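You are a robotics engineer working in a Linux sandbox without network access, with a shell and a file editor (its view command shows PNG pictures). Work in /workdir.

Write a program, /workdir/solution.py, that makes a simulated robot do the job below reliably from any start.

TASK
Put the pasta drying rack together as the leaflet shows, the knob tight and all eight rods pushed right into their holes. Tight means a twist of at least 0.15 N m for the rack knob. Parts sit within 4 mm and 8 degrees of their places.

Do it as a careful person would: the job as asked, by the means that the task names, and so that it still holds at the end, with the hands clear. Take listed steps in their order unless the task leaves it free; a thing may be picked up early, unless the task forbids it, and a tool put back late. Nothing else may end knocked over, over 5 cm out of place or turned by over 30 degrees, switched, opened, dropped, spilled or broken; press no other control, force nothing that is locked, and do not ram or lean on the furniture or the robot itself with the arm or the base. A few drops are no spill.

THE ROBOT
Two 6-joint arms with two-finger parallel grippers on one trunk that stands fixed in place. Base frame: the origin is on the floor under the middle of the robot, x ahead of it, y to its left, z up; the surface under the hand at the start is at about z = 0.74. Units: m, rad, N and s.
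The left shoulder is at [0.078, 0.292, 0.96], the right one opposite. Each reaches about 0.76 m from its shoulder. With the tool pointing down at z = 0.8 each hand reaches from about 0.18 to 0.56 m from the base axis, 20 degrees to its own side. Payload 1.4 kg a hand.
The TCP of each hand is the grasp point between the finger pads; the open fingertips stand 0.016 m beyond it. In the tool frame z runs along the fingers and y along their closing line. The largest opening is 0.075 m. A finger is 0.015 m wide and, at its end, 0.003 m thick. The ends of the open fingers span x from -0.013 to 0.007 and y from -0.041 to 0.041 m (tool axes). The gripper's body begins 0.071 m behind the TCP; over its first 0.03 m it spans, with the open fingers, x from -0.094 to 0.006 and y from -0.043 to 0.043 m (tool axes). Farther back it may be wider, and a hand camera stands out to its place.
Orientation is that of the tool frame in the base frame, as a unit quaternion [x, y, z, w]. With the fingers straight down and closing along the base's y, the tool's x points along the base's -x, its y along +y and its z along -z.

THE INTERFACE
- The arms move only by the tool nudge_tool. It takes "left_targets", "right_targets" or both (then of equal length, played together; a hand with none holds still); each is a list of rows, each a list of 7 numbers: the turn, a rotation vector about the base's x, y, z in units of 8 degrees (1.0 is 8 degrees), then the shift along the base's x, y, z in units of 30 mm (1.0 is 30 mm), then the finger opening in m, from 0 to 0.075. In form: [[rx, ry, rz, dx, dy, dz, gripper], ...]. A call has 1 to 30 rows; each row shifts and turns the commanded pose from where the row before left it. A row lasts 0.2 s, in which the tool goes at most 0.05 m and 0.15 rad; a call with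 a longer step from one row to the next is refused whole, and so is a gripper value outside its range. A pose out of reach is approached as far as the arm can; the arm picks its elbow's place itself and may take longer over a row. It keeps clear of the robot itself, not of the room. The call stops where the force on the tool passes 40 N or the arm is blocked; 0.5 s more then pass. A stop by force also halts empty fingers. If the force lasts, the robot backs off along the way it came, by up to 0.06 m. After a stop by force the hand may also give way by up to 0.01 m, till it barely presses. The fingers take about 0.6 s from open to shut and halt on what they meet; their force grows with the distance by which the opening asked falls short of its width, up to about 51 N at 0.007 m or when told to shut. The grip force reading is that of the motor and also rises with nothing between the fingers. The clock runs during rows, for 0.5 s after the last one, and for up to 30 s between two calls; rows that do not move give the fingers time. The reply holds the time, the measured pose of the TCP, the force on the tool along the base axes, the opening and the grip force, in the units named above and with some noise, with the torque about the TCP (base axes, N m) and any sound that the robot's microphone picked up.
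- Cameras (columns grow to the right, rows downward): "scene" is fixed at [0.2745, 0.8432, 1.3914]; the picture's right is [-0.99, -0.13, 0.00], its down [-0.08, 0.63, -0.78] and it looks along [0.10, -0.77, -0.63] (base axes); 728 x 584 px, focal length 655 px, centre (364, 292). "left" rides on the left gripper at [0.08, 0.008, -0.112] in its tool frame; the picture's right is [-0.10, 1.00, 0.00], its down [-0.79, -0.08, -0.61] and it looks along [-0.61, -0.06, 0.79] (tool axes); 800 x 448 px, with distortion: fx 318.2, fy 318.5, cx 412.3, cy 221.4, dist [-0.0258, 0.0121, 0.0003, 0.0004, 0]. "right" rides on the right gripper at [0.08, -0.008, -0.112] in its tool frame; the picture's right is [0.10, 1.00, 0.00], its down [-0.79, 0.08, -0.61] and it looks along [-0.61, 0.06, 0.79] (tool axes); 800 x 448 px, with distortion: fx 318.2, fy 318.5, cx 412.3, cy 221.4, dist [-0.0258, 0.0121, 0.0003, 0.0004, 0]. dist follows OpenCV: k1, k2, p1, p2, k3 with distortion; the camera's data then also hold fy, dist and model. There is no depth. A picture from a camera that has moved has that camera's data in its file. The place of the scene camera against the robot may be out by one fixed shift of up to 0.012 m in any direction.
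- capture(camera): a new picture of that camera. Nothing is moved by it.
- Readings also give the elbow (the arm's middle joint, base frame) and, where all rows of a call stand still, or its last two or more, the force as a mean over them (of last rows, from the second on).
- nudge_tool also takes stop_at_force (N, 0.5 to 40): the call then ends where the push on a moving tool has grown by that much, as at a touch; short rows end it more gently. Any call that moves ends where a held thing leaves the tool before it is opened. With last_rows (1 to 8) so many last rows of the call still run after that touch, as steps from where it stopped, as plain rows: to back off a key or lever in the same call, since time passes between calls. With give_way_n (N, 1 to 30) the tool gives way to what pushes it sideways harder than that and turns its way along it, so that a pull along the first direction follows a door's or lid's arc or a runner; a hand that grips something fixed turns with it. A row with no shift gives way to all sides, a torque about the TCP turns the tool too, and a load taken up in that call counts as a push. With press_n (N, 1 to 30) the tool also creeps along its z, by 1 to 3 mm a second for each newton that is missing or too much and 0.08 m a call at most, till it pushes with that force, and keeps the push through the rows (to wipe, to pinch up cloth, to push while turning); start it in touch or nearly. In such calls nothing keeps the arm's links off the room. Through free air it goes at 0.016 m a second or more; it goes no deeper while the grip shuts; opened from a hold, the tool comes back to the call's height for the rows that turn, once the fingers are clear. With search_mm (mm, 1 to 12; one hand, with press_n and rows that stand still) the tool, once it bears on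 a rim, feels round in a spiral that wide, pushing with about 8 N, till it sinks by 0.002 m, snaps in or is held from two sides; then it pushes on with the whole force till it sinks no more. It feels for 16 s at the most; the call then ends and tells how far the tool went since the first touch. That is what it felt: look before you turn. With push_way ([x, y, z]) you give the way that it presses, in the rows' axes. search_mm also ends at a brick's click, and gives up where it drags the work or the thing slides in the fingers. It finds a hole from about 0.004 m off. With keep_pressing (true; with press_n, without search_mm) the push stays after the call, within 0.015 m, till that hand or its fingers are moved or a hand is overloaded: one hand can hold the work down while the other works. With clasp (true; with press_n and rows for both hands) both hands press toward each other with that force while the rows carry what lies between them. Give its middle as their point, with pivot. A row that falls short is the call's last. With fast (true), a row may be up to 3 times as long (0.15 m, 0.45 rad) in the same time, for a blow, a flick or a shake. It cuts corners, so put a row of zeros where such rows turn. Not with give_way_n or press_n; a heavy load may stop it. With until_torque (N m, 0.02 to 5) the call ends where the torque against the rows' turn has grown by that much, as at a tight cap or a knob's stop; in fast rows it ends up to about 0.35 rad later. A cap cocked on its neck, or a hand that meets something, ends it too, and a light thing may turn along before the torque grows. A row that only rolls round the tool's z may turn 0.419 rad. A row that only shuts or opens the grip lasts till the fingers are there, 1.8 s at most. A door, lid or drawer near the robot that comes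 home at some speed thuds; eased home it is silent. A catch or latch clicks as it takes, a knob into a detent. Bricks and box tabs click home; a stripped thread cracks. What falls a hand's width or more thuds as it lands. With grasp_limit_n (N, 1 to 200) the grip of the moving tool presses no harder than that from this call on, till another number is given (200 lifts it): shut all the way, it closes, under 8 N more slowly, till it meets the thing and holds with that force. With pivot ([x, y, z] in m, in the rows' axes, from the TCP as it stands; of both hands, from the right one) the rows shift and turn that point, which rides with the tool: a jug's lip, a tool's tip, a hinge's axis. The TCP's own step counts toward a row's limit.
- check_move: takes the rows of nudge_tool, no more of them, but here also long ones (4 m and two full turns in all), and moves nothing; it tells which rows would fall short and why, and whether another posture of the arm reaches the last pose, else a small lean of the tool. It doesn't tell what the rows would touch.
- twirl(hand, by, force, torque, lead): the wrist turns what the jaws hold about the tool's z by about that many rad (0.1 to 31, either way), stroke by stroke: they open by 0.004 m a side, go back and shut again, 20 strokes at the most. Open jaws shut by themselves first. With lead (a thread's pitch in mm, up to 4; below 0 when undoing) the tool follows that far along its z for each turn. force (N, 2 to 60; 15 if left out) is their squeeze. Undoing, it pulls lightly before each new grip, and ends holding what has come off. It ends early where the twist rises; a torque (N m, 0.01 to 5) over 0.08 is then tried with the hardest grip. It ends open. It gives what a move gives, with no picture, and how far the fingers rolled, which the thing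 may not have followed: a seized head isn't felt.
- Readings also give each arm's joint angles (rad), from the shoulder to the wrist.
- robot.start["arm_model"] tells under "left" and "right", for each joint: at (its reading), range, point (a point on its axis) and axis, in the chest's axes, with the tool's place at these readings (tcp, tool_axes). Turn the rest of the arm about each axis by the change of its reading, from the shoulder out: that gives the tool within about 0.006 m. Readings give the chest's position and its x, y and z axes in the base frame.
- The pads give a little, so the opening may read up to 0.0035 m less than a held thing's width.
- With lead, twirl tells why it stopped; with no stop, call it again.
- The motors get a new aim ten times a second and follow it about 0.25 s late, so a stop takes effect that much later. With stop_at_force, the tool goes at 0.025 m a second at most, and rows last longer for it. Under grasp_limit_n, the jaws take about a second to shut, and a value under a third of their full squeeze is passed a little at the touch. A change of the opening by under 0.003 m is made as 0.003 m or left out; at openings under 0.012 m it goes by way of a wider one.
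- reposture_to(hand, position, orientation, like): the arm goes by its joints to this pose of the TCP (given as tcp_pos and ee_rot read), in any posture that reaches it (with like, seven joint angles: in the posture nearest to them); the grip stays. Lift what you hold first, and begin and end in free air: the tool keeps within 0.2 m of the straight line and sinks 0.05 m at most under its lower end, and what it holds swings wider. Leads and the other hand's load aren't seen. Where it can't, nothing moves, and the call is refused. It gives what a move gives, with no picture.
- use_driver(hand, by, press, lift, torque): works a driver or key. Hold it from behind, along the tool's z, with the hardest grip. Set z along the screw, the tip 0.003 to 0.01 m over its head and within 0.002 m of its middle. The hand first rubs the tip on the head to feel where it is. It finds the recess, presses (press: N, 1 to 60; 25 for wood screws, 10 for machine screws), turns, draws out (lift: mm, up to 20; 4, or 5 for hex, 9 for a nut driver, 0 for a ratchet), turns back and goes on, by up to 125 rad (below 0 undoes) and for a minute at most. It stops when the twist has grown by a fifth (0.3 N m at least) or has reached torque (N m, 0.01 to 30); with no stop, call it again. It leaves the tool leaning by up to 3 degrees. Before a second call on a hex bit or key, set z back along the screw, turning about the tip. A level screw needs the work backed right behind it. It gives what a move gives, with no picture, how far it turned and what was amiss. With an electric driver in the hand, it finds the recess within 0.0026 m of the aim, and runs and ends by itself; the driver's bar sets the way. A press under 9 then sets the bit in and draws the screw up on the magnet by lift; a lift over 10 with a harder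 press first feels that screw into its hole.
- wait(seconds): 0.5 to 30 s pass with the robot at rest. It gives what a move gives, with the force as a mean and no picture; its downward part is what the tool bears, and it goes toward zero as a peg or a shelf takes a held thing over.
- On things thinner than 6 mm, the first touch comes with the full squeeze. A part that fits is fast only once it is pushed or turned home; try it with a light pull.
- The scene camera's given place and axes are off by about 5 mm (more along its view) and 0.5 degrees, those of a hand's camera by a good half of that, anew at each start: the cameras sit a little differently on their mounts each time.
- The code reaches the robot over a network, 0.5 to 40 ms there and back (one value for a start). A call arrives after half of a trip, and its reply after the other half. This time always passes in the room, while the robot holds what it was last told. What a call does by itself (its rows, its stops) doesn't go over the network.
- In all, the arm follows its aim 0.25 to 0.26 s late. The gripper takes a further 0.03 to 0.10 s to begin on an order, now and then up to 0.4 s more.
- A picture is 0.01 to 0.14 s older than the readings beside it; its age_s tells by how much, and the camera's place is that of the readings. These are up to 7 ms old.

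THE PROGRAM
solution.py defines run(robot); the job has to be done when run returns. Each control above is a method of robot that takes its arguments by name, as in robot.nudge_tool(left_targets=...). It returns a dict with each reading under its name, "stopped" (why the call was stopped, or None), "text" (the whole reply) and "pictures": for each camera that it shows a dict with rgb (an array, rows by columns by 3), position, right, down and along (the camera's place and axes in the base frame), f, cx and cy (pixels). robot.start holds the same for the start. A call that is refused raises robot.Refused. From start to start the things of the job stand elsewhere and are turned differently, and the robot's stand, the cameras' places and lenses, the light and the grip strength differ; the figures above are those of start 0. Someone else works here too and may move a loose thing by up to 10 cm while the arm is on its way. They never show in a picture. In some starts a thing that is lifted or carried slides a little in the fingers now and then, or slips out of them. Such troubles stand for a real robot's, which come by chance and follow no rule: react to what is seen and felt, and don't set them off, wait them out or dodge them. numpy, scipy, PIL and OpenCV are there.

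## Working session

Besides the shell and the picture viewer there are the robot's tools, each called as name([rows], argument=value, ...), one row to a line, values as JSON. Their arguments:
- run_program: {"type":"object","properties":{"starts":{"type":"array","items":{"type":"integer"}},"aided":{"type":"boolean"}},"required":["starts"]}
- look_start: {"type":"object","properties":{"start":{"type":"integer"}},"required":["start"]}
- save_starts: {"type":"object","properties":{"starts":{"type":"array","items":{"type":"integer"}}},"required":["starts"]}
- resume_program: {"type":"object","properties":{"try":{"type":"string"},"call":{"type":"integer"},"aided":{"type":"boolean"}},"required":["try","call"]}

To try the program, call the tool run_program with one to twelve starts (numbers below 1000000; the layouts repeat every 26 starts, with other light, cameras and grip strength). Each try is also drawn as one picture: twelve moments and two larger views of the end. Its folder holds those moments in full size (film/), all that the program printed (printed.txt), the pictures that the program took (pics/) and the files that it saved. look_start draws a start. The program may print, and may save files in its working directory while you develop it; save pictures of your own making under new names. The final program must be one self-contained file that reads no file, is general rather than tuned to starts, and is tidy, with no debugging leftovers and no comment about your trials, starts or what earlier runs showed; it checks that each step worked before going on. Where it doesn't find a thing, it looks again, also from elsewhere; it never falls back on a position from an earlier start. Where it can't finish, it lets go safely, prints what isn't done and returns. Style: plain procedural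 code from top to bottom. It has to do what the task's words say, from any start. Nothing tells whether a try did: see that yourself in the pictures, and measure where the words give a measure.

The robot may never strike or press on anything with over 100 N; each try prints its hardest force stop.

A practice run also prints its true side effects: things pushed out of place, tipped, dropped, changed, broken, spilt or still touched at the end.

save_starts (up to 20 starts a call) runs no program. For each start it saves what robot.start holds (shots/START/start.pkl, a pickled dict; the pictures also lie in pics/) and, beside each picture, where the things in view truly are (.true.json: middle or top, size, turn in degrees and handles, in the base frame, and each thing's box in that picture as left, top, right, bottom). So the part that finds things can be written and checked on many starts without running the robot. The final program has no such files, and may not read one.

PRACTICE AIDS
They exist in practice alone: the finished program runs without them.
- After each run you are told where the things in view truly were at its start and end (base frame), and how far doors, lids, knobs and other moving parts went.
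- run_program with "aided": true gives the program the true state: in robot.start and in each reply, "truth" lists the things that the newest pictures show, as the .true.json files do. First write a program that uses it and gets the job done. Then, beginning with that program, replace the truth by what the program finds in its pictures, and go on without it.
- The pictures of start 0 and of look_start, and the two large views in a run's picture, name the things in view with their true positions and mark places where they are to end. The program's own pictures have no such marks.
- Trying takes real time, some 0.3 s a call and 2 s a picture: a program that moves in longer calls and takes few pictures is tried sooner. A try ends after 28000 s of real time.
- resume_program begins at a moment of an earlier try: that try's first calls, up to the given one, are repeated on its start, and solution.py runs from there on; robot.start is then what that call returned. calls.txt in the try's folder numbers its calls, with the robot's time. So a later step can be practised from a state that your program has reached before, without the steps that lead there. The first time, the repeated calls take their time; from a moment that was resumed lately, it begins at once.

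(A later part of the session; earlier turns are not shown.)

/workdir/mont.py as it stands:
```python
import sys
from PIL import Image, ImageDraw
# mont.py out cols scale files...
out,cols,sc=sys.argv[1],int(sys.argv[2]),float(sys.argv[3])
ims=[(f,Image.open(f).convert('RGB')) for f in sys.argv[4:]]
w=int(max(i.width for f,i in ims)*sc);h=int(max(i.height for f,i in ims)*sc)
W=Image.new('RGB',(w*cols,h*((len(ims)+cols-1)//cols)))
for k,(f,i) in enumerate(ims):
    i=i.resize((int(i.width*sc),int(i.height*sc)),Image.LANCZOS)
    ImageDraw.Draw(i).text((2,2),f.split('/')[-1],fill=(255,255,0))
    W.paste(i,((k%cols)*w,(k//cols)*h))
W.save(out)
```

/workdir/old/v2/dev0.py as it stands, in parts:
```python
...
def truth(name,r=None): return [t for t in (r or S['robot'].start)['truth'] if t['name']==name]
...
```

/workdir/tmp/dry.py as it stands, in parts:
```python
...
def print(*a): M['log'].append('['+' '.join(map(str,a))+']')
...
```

```bash
cd /workdir; grep -v "grip right 29\|grip right 30" runs/041_start0/log.txt | cut -c1-230 | awk '/STOPPED/{f=1} f' | head -135
```

```text
[395 601s|602] STOPPED nudge_tool stopped in row 4 (right hand): the torque grew by the amount asked; the commanded pose is now the measured one
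[395 601s|602] TEXT nudge_tool stopped in row 4 (right hand): the torque grew by the amount asked; the commanded pose is now the measured one
[395 601s|602]   move right miss [-2.7 -0.8  0.8] F[-1.8, -1.1, -1.2] M0.03 w30.1 | 
[397 602s|607]   see right KN 0.87/1.3 GR 0.87/1.1 SP 0.78/1.1 RE 0.89/1.0 r7 0.84/0.3 r6 0.79/0.3 | 
[397 602s|607]   check_knob 0.1
[398 604s|609]   grip left 59.6
[400 605s|611]   see left LO 0.97/0.6 UP 0.97/0.6 PO 0.84/0.5 r4 0.84/0.5 r3 0.74/0.5 r2 0.88/0.5 | 
[400 605s|611] STEP
[401 605s|613]   see scene LO 0.97/0.3 UP 0.92/0.3 PO 0.82/0.3 RE 0.95/0.3 SP 0.83/0.3 GR 0.91/0.3 KN 0.95/0.3 r1 0.92/0.0 r3 0.90/0.0 r5 0.92/0.0 r6 0.89/0.0 r7 0.91/0.0 r8 0.90/0.0 | 
[401 605s|613] TURN_RACK 0.7505375833342152
[402 610s|616] TAKE_HOLD right KN [ 0. -0.  2.] [-22.6 130.4  10.6]
[404 612s|619]   see right KN 0.94/0.7 GR 0.88/0.2 SP 0.80/0.2 RE 0.95/0.2 | 
[408 619s|631]   move right miss [0.1 3.6 1. ] F[1.3, 0.6, 0.1] M0.19 w29.9 | 
[409 620s|633]   grip right 51.1
[411 621s|635]   see right GR 0.86/3.0 KN 0.81/2.9 RE 0.88/3.0 SP 0.78/3.0 r7 0.84/0.1 r6 0.80/0.1 r5 0.81/0.1 | 
[411 621s|635] STEP
[412 621s|637]   see scene LO 0.06/0.3 UP 0.95/0.3 r5 0.92/0.1 r6 0.88/0.1 r7 0.93/0.1 r8 0.93/0.1 | 
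[412 621s|638] PICK r8 
[413 627s|643] TAKE_HOLD left r8 [ -7.5   0.  -25.7] [ 0. 70.  0.]
[415 631s|647]   see left r8 0.91/0.5 r7 0.91/0.4 r6 0.93/0.4 r5 0.88/0.3 | 
[418 635s|651]   grip left 8.5
[420 636s|654]   see left r8 0.89/0.9 r7 0.91/2.0 r6 0.90/2.1 r5 0.88/1.9 | 
[420 636s|654] STEP
[421 636s|656]   see scene LO 0.81/0.2 UP 0.92/0.2 RE 0.03/0.1 GR 0.44/0.1 KN 0.78/0.5 r5 0.90/0.1 r6 0.89/0.1 r7 0.86/0.1 | 
[421 636s|656] PICK r4 
[422 641s|661] TAKE_HOLD right r4 [ -7.5   0.  -25.7] [ 0. 70.  0.]
[424 645s|665]   see right r4 0.91/0.3 r3 0.82/0.3 r2 0.86/0.3 r1 0.84/0.3 | 
[427 649s|670]   grip right 8.5
[429 650s|673]   see right r4 0.84/0.5 r3 0.85/1.1 r2 0.86/1.3 r1 0.85/1.3 | 
[429 650s|673] STEP
[430 650s|674]   see scene LO 0.89/0.1 UP 0.95/0.1 r5 0.91/0.1 r6 0.88/0.1 r7 0.91/0.1 | 
[430 650s|674] PUSH_PAIR
[431 655s|680]   move left miss [1.6 1.1 1.1] F[-0.3, 0.9, 0.5] M0.03 w8.7 | r8 [  1.5  -1.4 -26.2]
[432 655s|681]   see left r8 0.83/0.2 RE 0.63/0.3 PO 0.64/0.2 LO 0.99/0.1 UP 0.98/0.1 | r8 [  1.5  -1.3 -26.3]
[433 657s|684]   move right miss [-0.9 -0.2 -0.7] F[0.4, -0.1, -2.7] M0.02 w8.5 | r8 [  1.4  -1.2 -26.2] r4 [ -0.7  -1.2 -25.2]
[434 657s|685]   see right r4 0.77/0.3 r3 0.93/0.6 r2 0.92/0.7 r1 0.92/0.7 | r8 [  1.4  -1.2 -26.2] r4 [ -0.1  -1.  -25. ]
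[435 659s|688]   move left miss [-0.6  0.3 -1.4] F[-3.2, 1.9, -0.9] M-0.04 w8.7 right miss [-0.4 -0.6 -0.6] F[-1.4, -1.3, -0.6] M0.03 w8.5 | r8 [-1.   1.  -5.2] r4 [-0.7 -0.2 -5.6]
[436 659s|689]   see left r8 0.86/0.2 PO 0.69/0.7 LO 0.99/0.8 UP 0.99/0.8 r1 0.87/1.1 | r8 [-1.   0.9 -5.8] r4 [-0.7 -0.4 -5.4]
[437 659s|691]   see right r4 0.75/0.2 PO 0.82/0.4 r3 0.87/0.6 r2 0.88/0.6 r1 0.86/0.7 | r8 [-1.   0.9 -5.9] r4 [-0.2 -0.2 -5.4]
[438 660s|693]   move left miss [-0.2 -0.1 -0.3] F[-3.6, 1.7, -0.8] M0.04 w8.7 right miss [ 0.4 -0.1  0.1] F[-1.6, -2.1, -1.1] M0.04 w8.5 | r8 [-0.6  0.2 -4.3] r4 [ 0.   0.1 -4.1]
[439 661s|694]   move left miss [-0.6 -0.2 -0.1] F[-1.6, 1.3, -0.1] M-0.02 w8.7 | r8 [-0.5  0.6 -3.4] r4 [ 0.1  0.1 -4. ]
[440 661s|695]   see left r8 0.86/0.1 PO 0.74/0.1 LO 0.99/0.1 UP 0.99/0.1 r1 0.87/0.3 | r8 [-0.4  0.5 -3.4] r4 [ 0.1  0.1 -4.1]
[441 661s|697]   see right r4 0.75/0.2 PO 0.82/0.0 r3 0.88/0.1 r2 0.87/0.0 r1 0.84/0.0 | r8 [-0.4  0.5 -3.4] r4 [ 0.3  0.1 -4.2]
[441 661s|698]   search_in_hand (False, '[-21.6   0.2  15.7] [ -0.1 -69.9   0.3]')
[442 663s|701]   move left miss [-0.3  0.   0. ] F[-1.4, 1.2, 0.0] M-0.01 w8.7 | r8 [-0.2  0.3 -3.2] r4 [ 0.4  0.1 -4.1]
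[443 664s|702]   move left miss [ 0.2 -0.1 -0. ] F[-0.8, 2.1, -1.0] M0.01 w8.7 | r8 [-0.1 -0.4 -3.1] r4 [ 0.5  0.2 -4. ]
[444 666s|705]   move left miss [-0.2  0.9 -0.2] F[-3.0, 1.9, -0.4] M-0.01 w8.7 right miss [ 0.6 -0.6  0.4] F[-2.1, -2.1, -0.6] M0.01 w8.5 | r8 [ 0.1 -0.2  3.1] r4 [0.5 0.7 3.4]
[445 667s|708]   move left miss [-0.6  1.4  0.1] F[-1.8, 1.6, -0.4] M0.01 w8.7 right miss [ 1.6 -0.5  1.4] F[-2.7, -2.6, -1.0] M0.06 w8.5 | r8 [-0.   0.2  8.6] r4 [1.4 1.7 9.6]
[446 668s|712]   move left miss [-0.  -1.6 -0.1] F[-1.6, 2.5, 0.3] M0.00 w8.7 right miss [ 0.5 -0.5  1.2] F[0.8, -2.5, 1.7] M0.11 w8.5 | r8 [-0.   0.3 11.2] r4 [ 1.6  1.2 10.2]
[447 669s|715]   move left miss [-1.  -5.2 -0.5] F[-2.9, 4.3, -1.3] M0.02 w8.5 right miss [0.4 7.7 0.6] F[-1.4, -2.5, 0.1] M0.02 w8.5 | r8 [ 0.1  1.7 17.5] r4 [ 2.7 -1.4 19. ]
[448 670s|718]   move left miss [0.9 1.9 0.8] F[-1.7, 8.5, -0.9] M0.03 w8.5 right miss [1.9 1.2 2. ] F[-2.6, -8.5, 1.2] M0.11 w8.5 | r8 [ 0.2 -1.2 16.5] r4 [ 3.1  2.3 21.4]
[449 672s|720]   move left miss [0.7 1.1 0.4] F[3.4, 6.7, 0.6] M-0.01 w8.5 right miss [ 0.8 -0.7 -0.7] F[0.8, -8.6, 4.5] M0.06 w8.5 | r8 [-0.1 -0.9 16.3] r4 [-0.2  2.2 21.7]
[450 673s|723]   move left miss [0.1 0.6 0.6] F[5.4, 1.1, 1.8] M0.06 w8.5 right miss [ 1.4 -1.   0.5] F[-2.3, -4.5, 0.0] M0.05 w8.5 | r8 [ 0.6  0.1 16.8] r4 [ 0.5  1.8 21.8]
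[453 675s|727]   see left r8 0.82/1.2 RE 0.94/0.3 GR 0.89/0.6 PO 0.75/0.2 SP 0.81/0.4 LO 0.96/1.0 UP 0.99/1.0 | 
[453 675s|727]   check_rods [('r8', [0.5, -0.1, 18.0])]
[454 675s|729]   see right r4 0.74/1.8 RE 0.82/0.2 GR 0.90/0.1 PO 0.82/0.4 SP 0.84/0.1 LO 0.96/1.1 UP 0.98/1.1 | 
[454 675s|729]   check_rods [('r4', [0.5, 0.5, 17.8])]
[454 675s|729] STEP
[455 675s|730]   see scene LO 0.88/0.4 UP 0.97/0.4 PO 0.82/0.4 RE 0.86/0.3 r1 0.82/0.1 r3 0.92/0.1 r5 0.90/0.1 r6 0.87/0.1 r7 0.92/0.1 r8 0.85/0.3 | 
[455 675s|730] TURN_RACK 1.535076203657315
[456 680s|733] TAKE_HOLD right KN [ 0. -0.  2.] [-96.5 100.4  43.4]
[458 682s|736]   see right KN 0.82/0.2 GR 0.86/0.4 SP 0.84/0.4 RE 0.96/0.5 | 
[464 694s|755]   move right miss [-1.   1.4 -0.7] F[-0.4, -1.0, 0.0] M0.17 w30.1 | 
[465 695s|756]   grip right 51.3
[467 696s|758]   see right GR 0.89/2.0 KN 0.84/1.9 RE 0.96/1.9 SP 0.84/1.9 | 
[467 696s|758] STEP
[468 696s|759]   see scene LO 0.95/0.7 UP 0.71/0.7 r5 0.91/0.1 r6 0.88/0.1 r7 0.93/0.1 r8 0.65/0.5 | 
[468 696s|760] PICK r7 
[469 702s|765] TAKE_HOLD left r7 [ -7.5   0.  -25.7] [ 0. 70.  0.]
[471 705s|768]   see left r7 0.91/1.5 r6 0.87/1.9 r5 0.89/1.9 LO 0.88/2.7 | 
[474 709s|772]   grip left 8.5
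[476 710s|775]   see left r7 0.89/0.7 r6 0.91/1.4 r5 0.89/1.3 | 
[476 710s|775] STEP
[477 710s|777]   see scene LO 0.96/0.3 UP 0.75/0.3 RE 0.03/0.2 SP 0.24/0.2 GR 0.34/0.2 KN 0.78/0.2 r5 0.90/0.1 r6 0.35/0.1 r8 0.82/0.2 | 
[477 710s|780] PICK r3 
[478 718s|790] TAKE_HOLD right r3 [ -7.5   0.  -25.7] [ 0. 70.  0.]
[480 722s|796]   see right r3 0.89/1.1 r2 0.84/1.3 r1 0.90/1.3 LO 0.97/0.4 | 
[485 728s|803]   grip right 8.5
[487 729s|807]   see right r3 0.84/1.0 r2 0.83/0.6 r1 0.85/0.6 LO 0.96/0.2 | 
[487 729s|807] STEP
[488 729s|808]   see scene LO 0.95/0.1 UP 0.93/0.1 r5 0.91/0.1 r6 0.42/0.1 r8 0.69/0.1 | 
[488 729s|812]   enter r6 [469.1 422.1 759. ] [-78.6  62.7  78.6]
[488 729s|812]   see scene r6 0.91/0.0 | 
[488 729s|812] PUSH_PAIR
[489 738s|823]   move left miss [-0.9  0.9  0.3] F[-2.0, 0.9, -0.5] M0.03 w8.5 | r7 [  0.4   1.2 -25.9]
[490 738s|824]   see left r7 0.81/0.1 RE 0.77/0.2 PO 0.77/0.3 r4 0.90/1.3 r8 0.92/0.3 LO 0.99/0.6 | r7 [  0.3   0.8 -25.8]
[491 740s|827]   move right miss [-1.  -0.1 -0.7] F[0.6, -0.8, -1.4] M0.02 w8.5 | r7 [  0.2   0.8 -25.7] r3 [ -1.1  -1.  -25.1]
[492 740s|828]   see right r3 0.79/0.3 r2 0.93/0.9 r1 0.91/0.9 r8 0.91/0.2 | r7 [  0.3   0.7 -25.7] r3 [ -0.9  -0.7 -25.3]
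[493 742s|830]   move left miss [ 0.9  0.2 -0.5] F[-2.4, 0.2, -1.6] M-0.03 w8.5 right miss [ 0.5  0.4 -0.7] F[-0.4, -1.7, 0.0] M0.05 w8.5 | r7 [-0.2 -1.1 -5.2] r3 [-0.8  0.5 -4.6]
[494 742s|831]   see left r7 0.80/0.1 RE 0.68/0.5 PO 0.75/0.5 r4 0.93/0.6 r8 0.88/0.4 LO 0.99/0.4 | r7 [-0.3 -0.8 -5.7] r3 [-0.7  0.4 -4.4]
[495 742s|833]   see right r3 0.73/0.3 PO 0.75/0.9 r2 0.86/0.5 r1 0.81/0.5 r4 0.92/1.7 | r7 [-0.2 -1.3 -6.2] r3 [ 0.2  0.5 -3.8]
[495 742s|834]   search_in_hand (False, '[-22.1  -0.1  14.5] [  0.3 -70.   -0. ]')
[496 744s|836]   move left miss [0.9 0.  0. ] F[-3.7, 2.7, -1.4] M-0.06 w8.5 right miss [0.3 0.2 0.2] F[-2.1, -0.7, -0.9] M-0.05 w8.5 | r7 [-0.5 -1.2 -3.9] r3 [ 0.5 -0.1 -3.5]
[497 745s|837]   move left miss [ 0.2 -0.1 -0.7] F[-0.2, 1.6, 0.0] M0.02 w8.5 right miss [1.1 0.2 0.4] F[-2.6, -1.4, -0.7] M0.02 w8.5 | r7 [-0.8 -0.4 -4.3] r3 [ 0.9  1.1 -3.3]
[498 745s|838]   see left r7 0.82/0.1 RE 0.87/0.0 PO 0.75/0.0 r4 0.92/0.1 r8 0.91/0.1 LO 0.99/0.1 | r7 [-0.8 -0.3 -4.4] r3 [ 0.9  1.1 -3.3]
[499 745s|840]   see right r3 0.74/0.3 PO 0.77/0.1 r2 0.85/0.2 r1 0.79/0.2 r4 0.90/0.1 | r7 [-0.8 -0.3 -4.4] r3 [ 1.4  1.1 -3.6]
[499 745s|840]   search_in_hand (False, '[-22.   -0.1  14.2] [  0.3 -70.2  -0. ]')
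[500 747s|842]   move left miss [-0.2 -0.1  0.6] F[-1.7, 0.6, -1.1] M0.02 w8.5 right miss [ 0.   0.1 -0.1] F[-3.4, -1.8, -1.6] M0.02 w8.5 | r7 [ 0.3  0.5 -3.3] r3 [-0.   0.  -3.9]
[501 748s|843]   move left miss [-0.4  0.1 -0.1] F[-2.3, 0.7, -1.0] M-0.01 w8.5 | r7 [-0.2  0.6 -4.1] r3 [ 0.1 -0.  -3.8]
[502 749s|845]   move left miss [1.8 2.2 0.7] F[-3.4, 2.5, -0.7] M-0.09 w8.5 right miss [ 0.5 -2.1  0.2] F[-1.4, -2.8, -1.1] M0.02 w8.5 | r7 [-0.2 -1.9  1.6] r3 [-0.4  0.9  1.9]
[503 750s|848]   move left miss [1.4 7.3 1.3] F[-2.2, 3.7, 1.6] M-0.07 w8.5 right miss [-0.5 -7.   1.1] F[-1.8, -3.7, 1.0] M0.05 w8.5 | r7 [-0.1 -1.9  2.6] r3 [-0.1  1.5  2.9]
[504 751s|851]   move left miss [-0.3 -1.5  0.5] F[2.6, -0.3, -1.3] M0.02 w8.5 right miss [0.4 3.4 1. ] F[1.5, 0.1, -0.1] M-0.04 w8.5 | r7 [0.9 1.  5.1] r3 [ 2.1 -0.1  7.4]
[505 752s|853]   move left miss [  0.3 -10.2  -0.2] F[-2.0, 1.4, -0.9] M-0.01 w8.5 right miss [ 0.3  7.7 -0. ] F[-0.7, -2.0, -1.4] M-0.01 w8.5 | r7 [ 1.8  1.  16.4] r3 [ 2.7 -1.2 16.3]
[506 754s|856]   move left miss [ 1.1 -1.   0.5] F[-2.6, 8.2, -1.2] M-0.03 w8.5 right miss [ 0.9  1.8 -0.5] F[-1.2, -6.5, 0.1] M0.04 w8.5 | r7 [ 1.2 -0.7 18.4] r3 [ 1.3  1.2 19.2]
[507 755s|860]   move left miss [0.9 1.3 0.6] F[2.2, 8.3, 3.1] M-0.02 w8.5 right miss [ 1.1 -0.3 -0.1] F[-1.7, -9.0, 1.1] M0.08 w8.5 | r7 [ 0.7 -1.  18. ] r3 [ 0.7  2.  20. ]
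[508 756s|864]   move left miss [1.5 1.  0.3] F[-0.7, 3.3, 0.5] M0.01 w8.5 right miss [ 1.4 -0.8  0.9] F[0.0, -4.2, 1.4] M0.06 w8.5 | r7 [ 0.3 -1.7 18. ] r3 [ 1.3  2.1 20.3]
[511 759s|869]   see left r7 0.39/2.7 RE 0.77/2.3 GR 0.85/2.0 PO 0.56/2.6 SP 0.81/2.1 r4 0.91/0.7 r8 0.65/4.3 | 
[511 759s|870] FORGET r7
[511 759s|870] PRINT Setback: a rod is not in its hole
[511 759s|870] AT check_rods < push_pair < work_on_rods < next_step < next_step < work
[511 759s|870] GET_CLEAR
[512 759s|872]   see left LO 0.92/2.6 UP 0.72/2.6 PO 0.62/2.1 RE 0.83/1.8 SP 0.81/1.7 GR 0.93/1.6 r1 0.89/0.2 r4 0.92/0.6 r8 0.60/3.1 | 
[512 759s|875]   enter r7 [ 676.2 -282.   759. ] [-8.2 89.7  8.2]
[512 759s|875]   see left r7 0.86/0.5 | 
[513 759s|880]   see right LO 0.98/1.0 UP 0.90/1.0 PO 0.79/0.7 RE 0.90/0.6 SP 0.84/0.5 GR 0.94/0.5 r3 0.76/1.6 r4 0.86/1.0 r8 0.46/0.5 | 
[513 759s|880] STEP
[514 759s|882]   see scene LO 0.98/0.5 UP 0.89/0.5 PO 0.79/0.4 RE 0.71/0.4 r1 0.73/0.1 r4 0.83/0.3 r5 0.93/0.1 r6 0.89/0.0 r7 0.07/1.0 r8 0.75/0.6 | 
[514 759s|882]   see scene r7 0.87/1.1 RE 0.92/0.0 | 
[514 759s|882] PUSH_PAIR
[514 759s|882] RETAKE_ROD left ('red hub', 3)
[514 759s|882] TAKE_HOLD left r7 [ -7.5   0.  -25.7] [ 0. 70.  0.]
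[516 766s|885]   see left r7 0.82/2.6 GR 0.88/0.8 SP 0.82/0.9 RE 0.89/0.9 | 
[521 772s|889]   grip left 8.5
[521 772s|889] RETAKE_ROD right ('red hub', 1)
[521 772s|889] TAKE_HOLD right r3 [ -7.5   0.  -25.7] [ 0. 70.  0.]
[522 772s|892]   move right miss [-0.6 -1.   0.5] F[1.8, 1.6, 0.9] M-0.06 w29.7 | r7 [ 0.3 -0.5 16.8]
[523 772s|893]   see right r3 0.80/1.6 GR 0.84/1.1 SP 0.83/1.1 RE 0.87/1.1 | r7 [ 0.3 -0.5 17.5]
[524 774s|896]   move right miss [ 0.3 -1.2  0.7] F[-2.0, -1.1, 0.3] M0.01 w29.7 | r7 [ 0.3 -0.5 17.5]
[525 776s|898]   move right miss [-0.4 -0.2  0.5] F[0.1, -0.2, 1.3] M0.05 w29.7 | r7 [ 0.4 -0.5 17.5]
[526 776s|901]   grip right 8.5
[527 778s|904]   move left miss [-0.3  0.9  0.5] F[-0.1, 2.6, 0.0] M-0.02 w8.5 right miss [ 0.2  0.2 -0.2] F[-1.1, -2.9, -0.6] M0.02 w8.5 | r7 [ 0.4  0.1 17.6] r3 [-0.3 -0.2 18.1]
[528 779s|907]   move left miss [0.5 0.8 0.6] F[-1.6, 5.5, -0.7] M-0.01 w8.5 right miss [ 0.1 -1.1 -0.2] F[-1.9, -5.5, -0.2] M0.05 w8.5 | r7 [ 0.3 -0.6 17.8] r3 [-0.4  0.6 18. ]
[529 780s|910]   move left miss [ 0.1  1.3 -0. ] F[-1.4, 6.8, -1.0] M-0.01 w8.5 right miss [ 0.1 -1.1 -0.3] F[-2.9, -6.5, 0.5] M0.00 w8.5 | r7 [-0.4 -0.2 17.4] r3 [-0.7  0.2 17.9]
[530 781s|913]   move left miss [0.2 1.1 0.1] F[2.6, 7.5, 1.1] M0.01 w8.5 right miss [ 0.4 -0.9 -0.3] F[0.6, -7.6, 2.3] M0.04 w8.5 | r7 [-0.2 -0.5 17.3] r3 [-0.7  0.9 18. ]
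[531 782s|916]   move left miss [0.6 0.3 0.3] F[0.0, 2.5, 0.1] M0.01 w8.5 right miss [ 0.2 -0.7  0. ] F[1.2, -0.7, 0.6] M-0.08 w8.5 | r7 [ 0.3 -0.4 18. ] r3 [-0.2  0.4 18.3]
```

View /workdir/runs/041_start0/film.png

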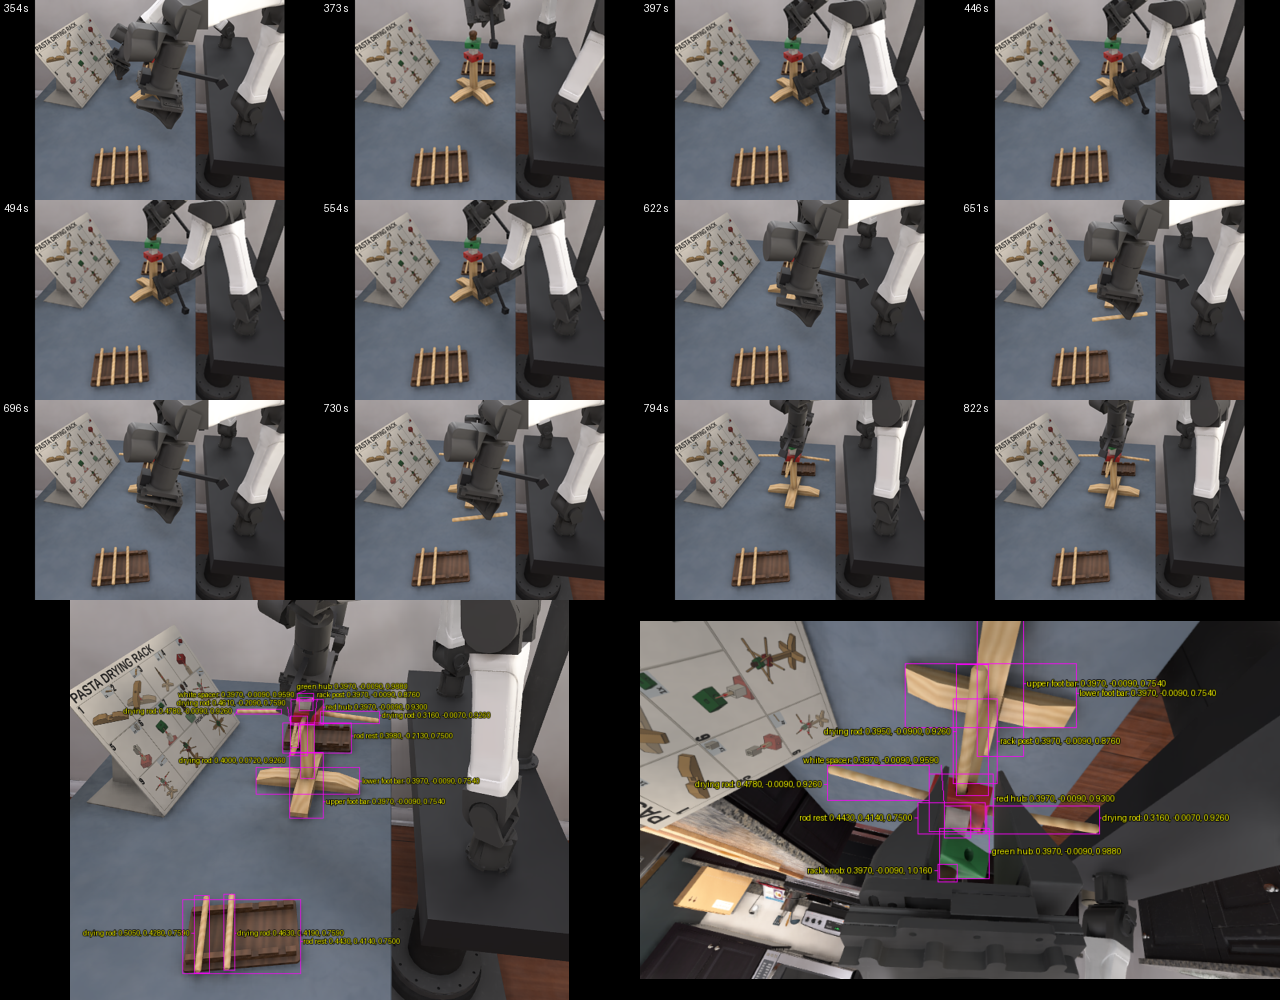

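```bash
cd /workdir; OMP_NUM_THREADS=1 python3 tmp/vz.py r7,RE,PO 041_start0:511 041_start0:534 041_start0:516 041_start0:498; grep -v "grip right 29\|grip right 30\|  move" runs/042_start3/log.txt | cut -c1-200 | awk '/STOPPED/{f=1} f' | head -75
```

```text
041_start0:511 {'drying rod 7': 0.3653689113024906, 'red hub': 0.8953388038926894, 'rack post': 0.5372017715062285}
041_start0:534 {'drying rod 7': 0.3413051607474021, 'red hub': 0.9237553143093158, 'rack post': 0.5685633860805557}
041_start0:516 {'drying rod 7': 0.8217969693080296, 'red hub': 0.9054773148924529, 'rack post': 0.8116984541255358}
041_start0:498 {'drying rod 7': 0.8228630843881255, 'red hub': 0.8566515746899379, 'rack post': 0.7494772883638159}
[370 574s|576] STOPPED nudge_tool stopped in row 5 (right hand): the torque grew by the amount asked; the commanded pose is now the measured one
[370 574s|576] TEXT nudge_tool stopped in row 5 (right hand): the torque grew by the amount asked; the commanded pose is now the measured one
[372 575s|580]   see right KN 0.89/1.4 GR 0.87/1.2 SP 0.82/1.1 RE 0.98/1.1 r5 0.84/0.3 | 
[372 575s|580]   check_knob 0.1
[373 577s|581]   grip left 59.6
[375 578s|583]   see left LO 0.90/0.7 UP 0.97/0.7 PO 0.84/0.6 r4 0.54/0.8 r3 0.77/0.8 | 
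[375 578s|583] STEP
[376 578s|585]   see scene LO 0.97/0.4 UP 0.97/0.4 PO 0.81/0.3 RE 0.96/0.3 GR 0.91/0.4 r1 0.85/0.1 r2 0.89/0.1 r3 0.91/0.1 r4 0.87/0.0 | 
[376 578s|585] TURN_RACK 0.764709153256083
[377 583s|587] TAKE_HOLD right KN [-0. -0.  2.] [-31.2 128.9  14.3]
[379 584s|589]   see right KN 0.81/1.4 GR 0.95/0.5 SP 0.79/0.5 RE 0.97/0.5 | 
[385 594s|600]   grip right 51.1
[387 595s|602]   see right GR 0.87/2.5 KN 0.73/2.9 RE 0.96/2.5 SP 0.83/2.5 r5 0.83/0.7 | 
[387 595s|602] STEP
[388 595s|603]   see scene LO 0.97/1.0 UP 0.95/1.0 PO 0.83/0.5 RE 0.90/0.4 GR 0.95/0.2 KN 0.90/0.2 r1 0.86/0.0 r2 0.90/0.0 r3 0.91/0.0 r4 0.87/0.0 r7 0.76/0.0 r8 0.76/0.0 | 
[388 595s|605] PICK r8 
[389 601s|607] TAKE_HOLD left r8 [ -7.5   0.  -25.7] [ 0. 70.  0.]
[391 604s|610]   see left r8 0.91/0.9 r7 0.86/1.0 r6 0.80/1.1 r5 0.88/1.3 | 
[394 608s|612]   grip left 8.5
[396 609s|615]   see left r8 0.85/0.4 r7 0.85/1.3 r6 0.81/1.4 r5 0.89/1.4 | 
[396 609s|615] STEP
[397 609s|616]   see scene LO 0.95/0.2 UP 0.94/0.2 PO 0.83/0.1 RE 0.89/0.1 GR 0.94/0.1 KN 0.93/0.1 r1 0.86/0.0 r2 0.89/0.0 r3 0.91/0.0 r4 0.77/0.0 r5 0.87/0.1 r6 0.86/0.1 r7 0.84/0.1 | 
[397 609s|617] PICK r4 
[398 613s|620] TAKE_HOLD right r4 [ -7.5   0.  -25.7] [ 0. 70.  0.]
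[400 616s|623]   see right r4 0.92/0.6 r3 0.88/0.8 r2 0.88/0.8 r1 0.84/0.9 | 
[405 621s|629]   grip right 8.5
[407 623s|632]   see right r4 0.88/1.1 r3 0.89/1.2 r2 0.83/1.2 r1 0.91/1.3 | 
[407 623s|632] STEP
[408 623s|633]   see scene LO 0.90/0.1 UP 0.94/0.1 PO 0.83/0.0 RE 0.91/0.0 GR 0.94/0.0 KN 0.93/0.1 r1 0.83/0.1 r2 0.88/0.1 r3 0.84/0.0 r5 0.85/0.1 r6 0.85/0.1 r7 0.87/0.0 | 
[408 623s|633] PUSH_PAIR
[410 628s|641]   see left r8 0.78/0.4 RE 0.65/1.1 PO 0.73/1.0 LO 0.99/0.9 UP 0.98/0.9 | r8 [ -0.   -3.3 -26. ]
[412 630s|646]   see right r4 0.82/0.2 RE 0.91/0.2 PO 0.82/0.2 LO 0.99/0.2 UP 0.98/0.2 | r8 [  0.2  -3.4 -25.9] r4 [ -1.2  -0.5 -25. ]
[414 632s|650]   see left r8 0.69/0.3 PO 0.75/0.2 LO 0.99/0.3 UP 0.99/0.2 | r8 [ 1.4  0.9 -6.1] r4 [-0.2  1.3 -4.9]
[414 632s|650]   search_in_hand (False, '[-22.    0.2  16. ] [  0.  -70.    0.3]')
[415 632s|652]   see right r4 0.78/0.3 RE 0.83/0.3 PO 0.82/0.3 LO 0.99/0.2 UP 0.99/0.2 | r8 [ 1.4  0.8 -6.3] r4 [-0.   1.3 -4.8]
[418 635s|656]   see left r8 0.68/0.3 PO 0.72/0.1 LO 0.99/0.1 UP 0.98/0.1 | r8 [ 0.2  0.2 -3.8] r4 [-0.   0.2 -3.1]
[418 635s|657]   search_in_hand (False, '[-22.    0.2  15.7] [ -0.  -70.1   0.3]')
[419 635s|659]   see right r4 0.78/0.2 RE 0.77/0.1 PO 0.82/0.1 LO 0.99/0.2 UP 0.98/0.2 | r8 [ 0.2  0.2 -3.8] r4 [ 0.1  0.2 -3.2]
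[429 647s|680]   see left r8 0.78/1.3 RE 0.91/0.8 GR 0.95/1.2 PO 0.75/0.6 SP 0.81/1.0 LO 0.94/0.4 UP 0.99/0.4 | 
[429 647s|680]   check_rods [('r8', [0.5, -0.1, 17.8])]
[430 647s|682]   see right r4 0.79/1.1 RE 0.91/0.7 GR 0.96/0.8 PO 0.83/0.6 SP 0.84/0.8 LO 0.96/0.4 UP 0.98/0.4 | 
[430 647s|682]   check_rods [('r4', [0.6, 0.3, 17.7])]
[430 647s|682] STEP
[431 647s|683]   see scene LO 0.97/0.1 UP 0.93/0.1 PO 0.81/0.1 r1 0.87/0.1 r2 0.91/0.1 r3 0.90/0.1 r4 0.82/0.1 | 
[431 647s|683] TURN_RACK 1.528494969265596
[432 652s|686] TAKE_HOLD right KN [ 0. -0.  2.] [-104.5   94.5   46.7]
[434 654s|689]   see right KN 0.93/0.4 GR 0.91/0.5 SP 0.84/0.4 RE 0.96/0.4 | 
[439 665s|716]   grip right 50.8
[441 666s|719]   see right GR 0.23/1.9 KN 0.75/1.9 RE 0.21/2.0 SP 0.27/2.0 | 
[441 666s|719] PRINT Setback: the rack has not turned as it should
[441 666s|719] AT turn_rack < work_on_rods < next_step < next_step < work
[441 666s|719] GET_CLEAR
[442 666s|721]   see left LO 0.57/11.1 UP 0.13/11.1 PO 0.78/10.6 r5 0.82/1.1 r6 0.81/1.1 r7 0.83/1.1 r8 0.81/32.1 | 
[443 666s|722]   see right RE 0.53/0.0 SP 0.57/0.0 GR 0.60/0.0 KN 0.52/0.0 | 
[443 666s|722] STEP
[444 666s|724]   see scene LO 0.70/11.0 UP 0.75/10.9 PO 0.81/10.7 RE 0.92/10.5 GR 0.89/10.5 KN 0.92/10.5 r1 0.87/0.2 r2 0.91/0.2 r3 0.91/0.2 r4 0.70/21.2 r7 0.82/0.1 r8 0.15/1.4 | 
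[444 666s|724] TURN_RACK 0.4061462101948605
[444 666s|724] TAKE_HOLD right KN [-0.  0.  2.] [-133.4   65.3   59. ]
[446 671s|728]   see right KN 0.81/1.4 GR 0.88/1.7 SP 0.84/1.6 RE 0.93/1.6 | 
[452 679s|739]   grip right 51.3
[454 681s|742]   see right GR 0.90/2.6 KN 0.83/2.5 RE 0.97/2.8 SP 0.84/2.7 r7 0.94/1.0 r6 0.93/1.0 r5 0.90/1.0 | 
[454 681s|742] STEP
[455 681s|744]   see scene LO 0.96/0.7 UP 0.97/0.7 PO 0.81/0.5 RE 0.91/0.5 GR 0.94/0.4 r1 0.89/0.1 r2 0.91/0.1 r3 0.90/0.1 r4 0.86/1.5 r7 0.82/0.0 r8 0.65/1.1 | 
[455 681s|745] PICK r6 
[456 687s|750] TAKE_HOLD left r6 [ -7.3   0.  -26.4] [ 0. 65.  0.]
[458 690s|753]   see left r6 0.91/1.2 r7 0.85/0.6 r5 0.81/0.8 | 
[461 694s|757]   grip left 8.5
[463 695s|760]   see left r6 0.84/0.7 r7 0.86/0.7 r5 0.85/0.8 | 
[463 695s|760] STEP
[464 695s|761]   see scene LO 0.93/0.2 UP 0.95/0.2 PO 0.80/0.2 RE 0.93/0.2 GR 0.91/0.2 KN 0.92/0.1 r1 0.87/0.0 r2 0.91/0.0 r3 0.91/0.0 r4 0.87/0.5 r5 0.82/0.0 r7 0.85/0.0 r8 0.70/0.3 | 
[464 695s|761] PICK r2 
[465 699s|767] TAKE_HOLD right r2 [ -7.5   0.  -25.7] [ 0. 70.  0.]
[467 702s|772]   see right r2 0.89/3.0 r1 0.61/1.8 r3 0.74/1.9 LO 0.93/1.9 | 
[472 707s|780]   grip right 8.5
[474 708s|783]   see right r2 0.86/1.3 r1 0.90/0.9 r3 0.86/1.1 PO 0.83/1.0 | 
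```

View /workdir/tmp/m.png

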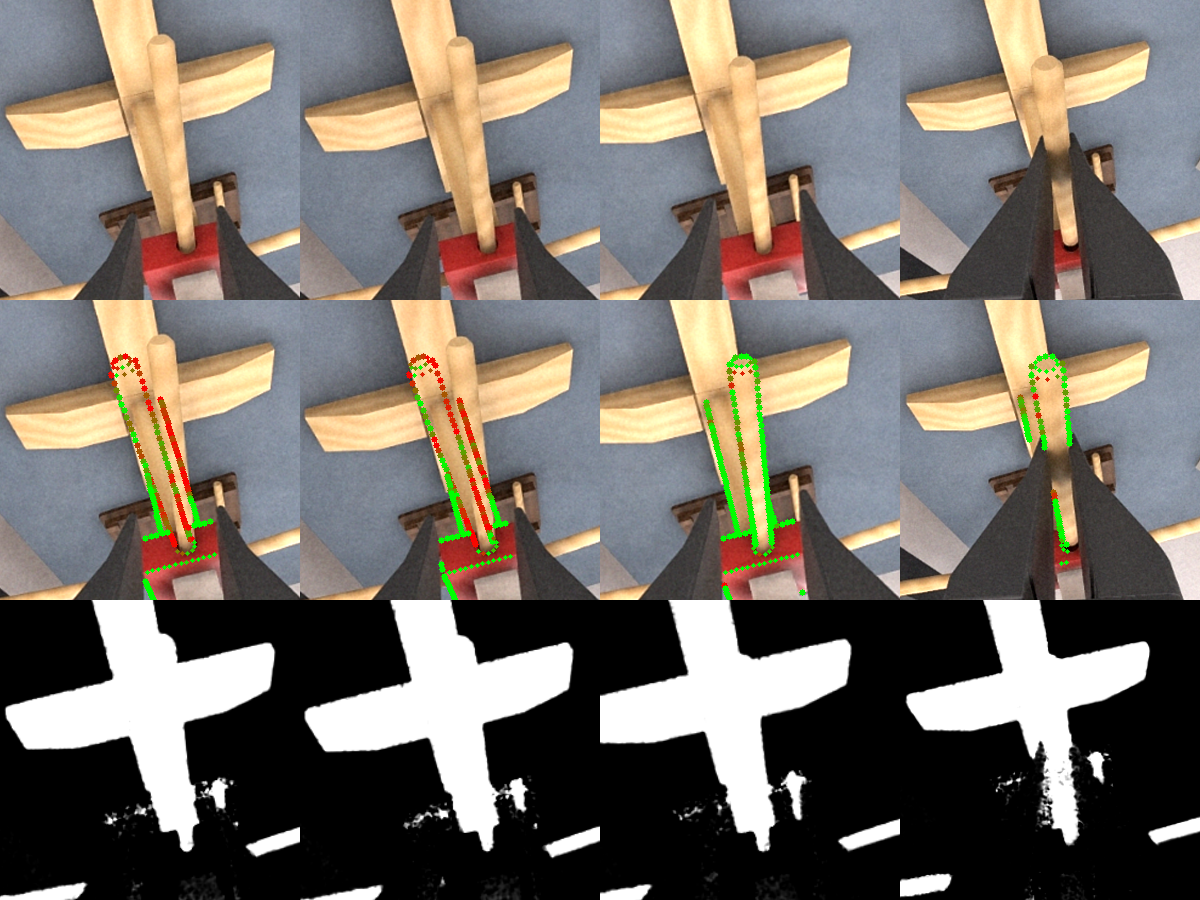

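```bash
cd /workdir; cat > tmp/tr.py <<'E'
import json,sys
run,lo,hi=sys.argv[1],int(sys.argv[2]),int(sys.argv[3]); names=sys.argv[4].split(',')
for l in open('/workdir/runs/%s/truth.jsonl'%run):
    c,t=json.loads(l)
    if lo<=c<=hi:
        r=[(x['name'][:9],*x['centre'],x['yaw'],x.get('tilt')) for x in t if any(n in x['name'] for n in names) and not ('rod' in x['name'] and x['centre'][2]<0.76 and 'lying' not in names)]
        if r: print(c,*r)
E
python3 tmp/tr.py 042_start3 358 500 knob,red | awk 'NR%2==0' | cut -c1-150; grep "  move" runs/042_start3/log.txt | awk -F'[][ ]' '$2>=366 && $2<=452' | grep -v "left" | cut -c1-150;  python3 tmp/tr.py 041_start0 385 470 knob,red | awk 'NR%3==0' | cut -c1-150
```

```text
372 ('red hub', 0.446, -0.005, 0.93, -47.0, 0) ('rack knob', 0.446, -0.005, 1.016, -31.0, 0)
376 ('red hub', 0.446, -0.005, 0.93, -47.0, 0) ('rack knob', 0.446, -0.005, 1.016, -31.0, 0)
387 ('red hub', 0.444, -0.003, 0.93, -94.0, 0) ('rack knob', 0.444, -0.003, 1.016, -78.0, 0)
391 ('red hub', 0.444, -0.003, 0.93, -94.0, 0) ('rack knob', 0.444, -0.003, 1.016, -78.0, 0)
397 ('red hub', 0.444, -0.003, 0.93, -94.0, 0) ('rack knob', 0.444, -0.003, 1.016, -78.0, 0)
407 ('red hub', 0.444, -0.003, 0.93, -94.0, 0) ('rack knob', 0.444, -0.003, 1.016, -78.0, 0)
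410 ('red hub', 0.444, -0.003, 0.93, -94.0, 0) ('rack knob', 0.444, -0.003, 1.016, -78.0, 0)
414 ('red hub', 0.444, -0.003, 0.93, -94.0, 0) ('rack knob', 0.444, -0.003, 1.016, -78.0, 0)
418 ('red hub', 0.444, -0.003, 0.93, -94.0, 0) ('rack knob', 0.444, -0.003, 1.016, -78.0, 0)
429 ('red hub', 0.444, -0.003, 0.93, -93.0, 0) ('rack knob', 0.444, -0.003, 1.016, -77.0, 0)
431 ('red hub', 0.444, -0.003, 0.93, -93.0, 0) ('rack knob', 0.444, -0.003, 1.016, -77.0, 0)
441 ('red hub', 0.444, -0.001, 0.93, -154.0, 0) ('rack knob', 0.444, -0.001, 1.016, -168.0, 0)
443 ('red hub', 0.444, -0.001, 0.93, -154.0, 0) ('rack knob', 0.444, -0.001, 1.016, -168.0, 0)
446 ('red hub', 0.444, -0.001, 0.93, -154.0, 0) ('rack knob', 0.444, -0.001, 1.016, -168.0, 0)
455 ('red hub', 0.442, 0.0, 0.93, 178.0, 0) ('rack knob', 0.442, 0.0, 1.016, 165.0, 0)
463 ('red hub', 0.442, 0.0, 0.93, 178.0, 0) ('rack knob', 0.442, 0.0, 1.016, 165.0, 0)
467 ('red hub', 0.442, 0.0, 0.93, 178.0, 0) ('rack knob', 0.442, 0.0, 1.016, 165.0, 0)
475 ('red hub', 0.442, 0.0, 0.93, 178.0, 0) ('rack knob', 0.442, 0.0, 1.016, 165.0, 0)
479 ('red hub', 0.442, 0.0, 0.93, 178.0, 0) ('rack knob', 0.442, 0.0, 1.016, 165.0, 0)
482 ('red hub', 0.442, 0.0, 0.93, 178.0, 0) ('rack knob', 0.442, 0.0, 1.016, 165.0, 0)
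486 ('red hub', 0.442, 0.0, 0.93, 178.0, 0) ('rack knob', 0.442, 0.0, 1.016, 165.0, 0)
498 ('red hub', 0.442, 0.0, 0.93, 179.0, 0) ('rack knob', 0.442, 0.0, 1.016, 165.0, 0)
500 ('red hub', 0.442, 0.0, 0.93, 179.0, 0) ('rack knob', 0.442, 0.0, 1.016, 165.0, 0)
[367 565s|565]   move right miss [1.6 0.3 1.5] F[-1.2, -4.4, -0.2] M0.32 w29.9 | 
[370 574s|576]   move right miss [-2.5  2.3 -0.9] F[-1.6, -1.1, -0.4] M0.09 w29.4 | 
[384 593s|599]   move right miss [-2.5  0.7  0.2] F[-1.9, -3.1, 0.0] M0.13 w30.1 | 
[411 630s|645]   move right miss [-1.   0.2 -0.5] F[0.1, -0.2, -1.8] M0.00 w8.5 | r8 [  0.1  -3.3 -25.9] r4 [ -1.1  -0.7 -24.9]
[438 664s|715]   move right miss [ 0.7  1.4 -1.6] F[-1.0, -2.9, -1.4] M0.14 w29.9 | 
[451 678s|738]   move right miss [-1.8  1.9 -0.6] F[-2.4, -3.0, 0.5] M0.20 w30.1 | 
400 ('red hub', 0.399, -0.014, 0.93, 133.0, 0) ('rack knob', 0.399, -0.014, 1.016, -119.0, 0)
411 ('red hub', 0.397, -0.011, 0.93, 87.0, 0) ('rack knob', 0.397, -0.011, 1.016, -165.0, 0)
420 ('red hub', 0.397, -0.011, 0.93, 87.0, 0) ('rack knob', 0.397, -0.011, 1.016, -165.0, 0)
429 ('rack knob', 0.397, -0.011, 1.016, -165.0, 0)
434 ('red hub', 0.397, -0.011, 0.93, 87.0, 0)
440 ('red hub', 0.397, -0.011, 0.93, 87.0, 0)
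454 ('red hub', 0.398, -0.011, 0.93, 88.0, 0) ('rack knob', 0.397, -0.011, 1.016, -163.0, 0)
467 ('red hub', 0.397, -0.009, 0.93, -3.0, 0) ('rack knob', 0.397, -0.009, 1.016, 105.0, 0)
```

```bash
cd /workdir; ls runs/041_start0/ov | grep "^51[1-4]\|^47[67]\|^488"; python3 mont.py tmp/m.png 2 0.75 runs/041_start0/ov/512_left.jpg runs/041_start0/ov/513_right.jpg runs/041_start0/ov/477_scene.jpg runs/041_start0/ov/488_scene.jpg
```

```text
476_left.jpg
477_scene.jpg
488_scene.jpg
511_left.jpg
512_left.jpg
513_right.jpg
514_scene.jpg
```

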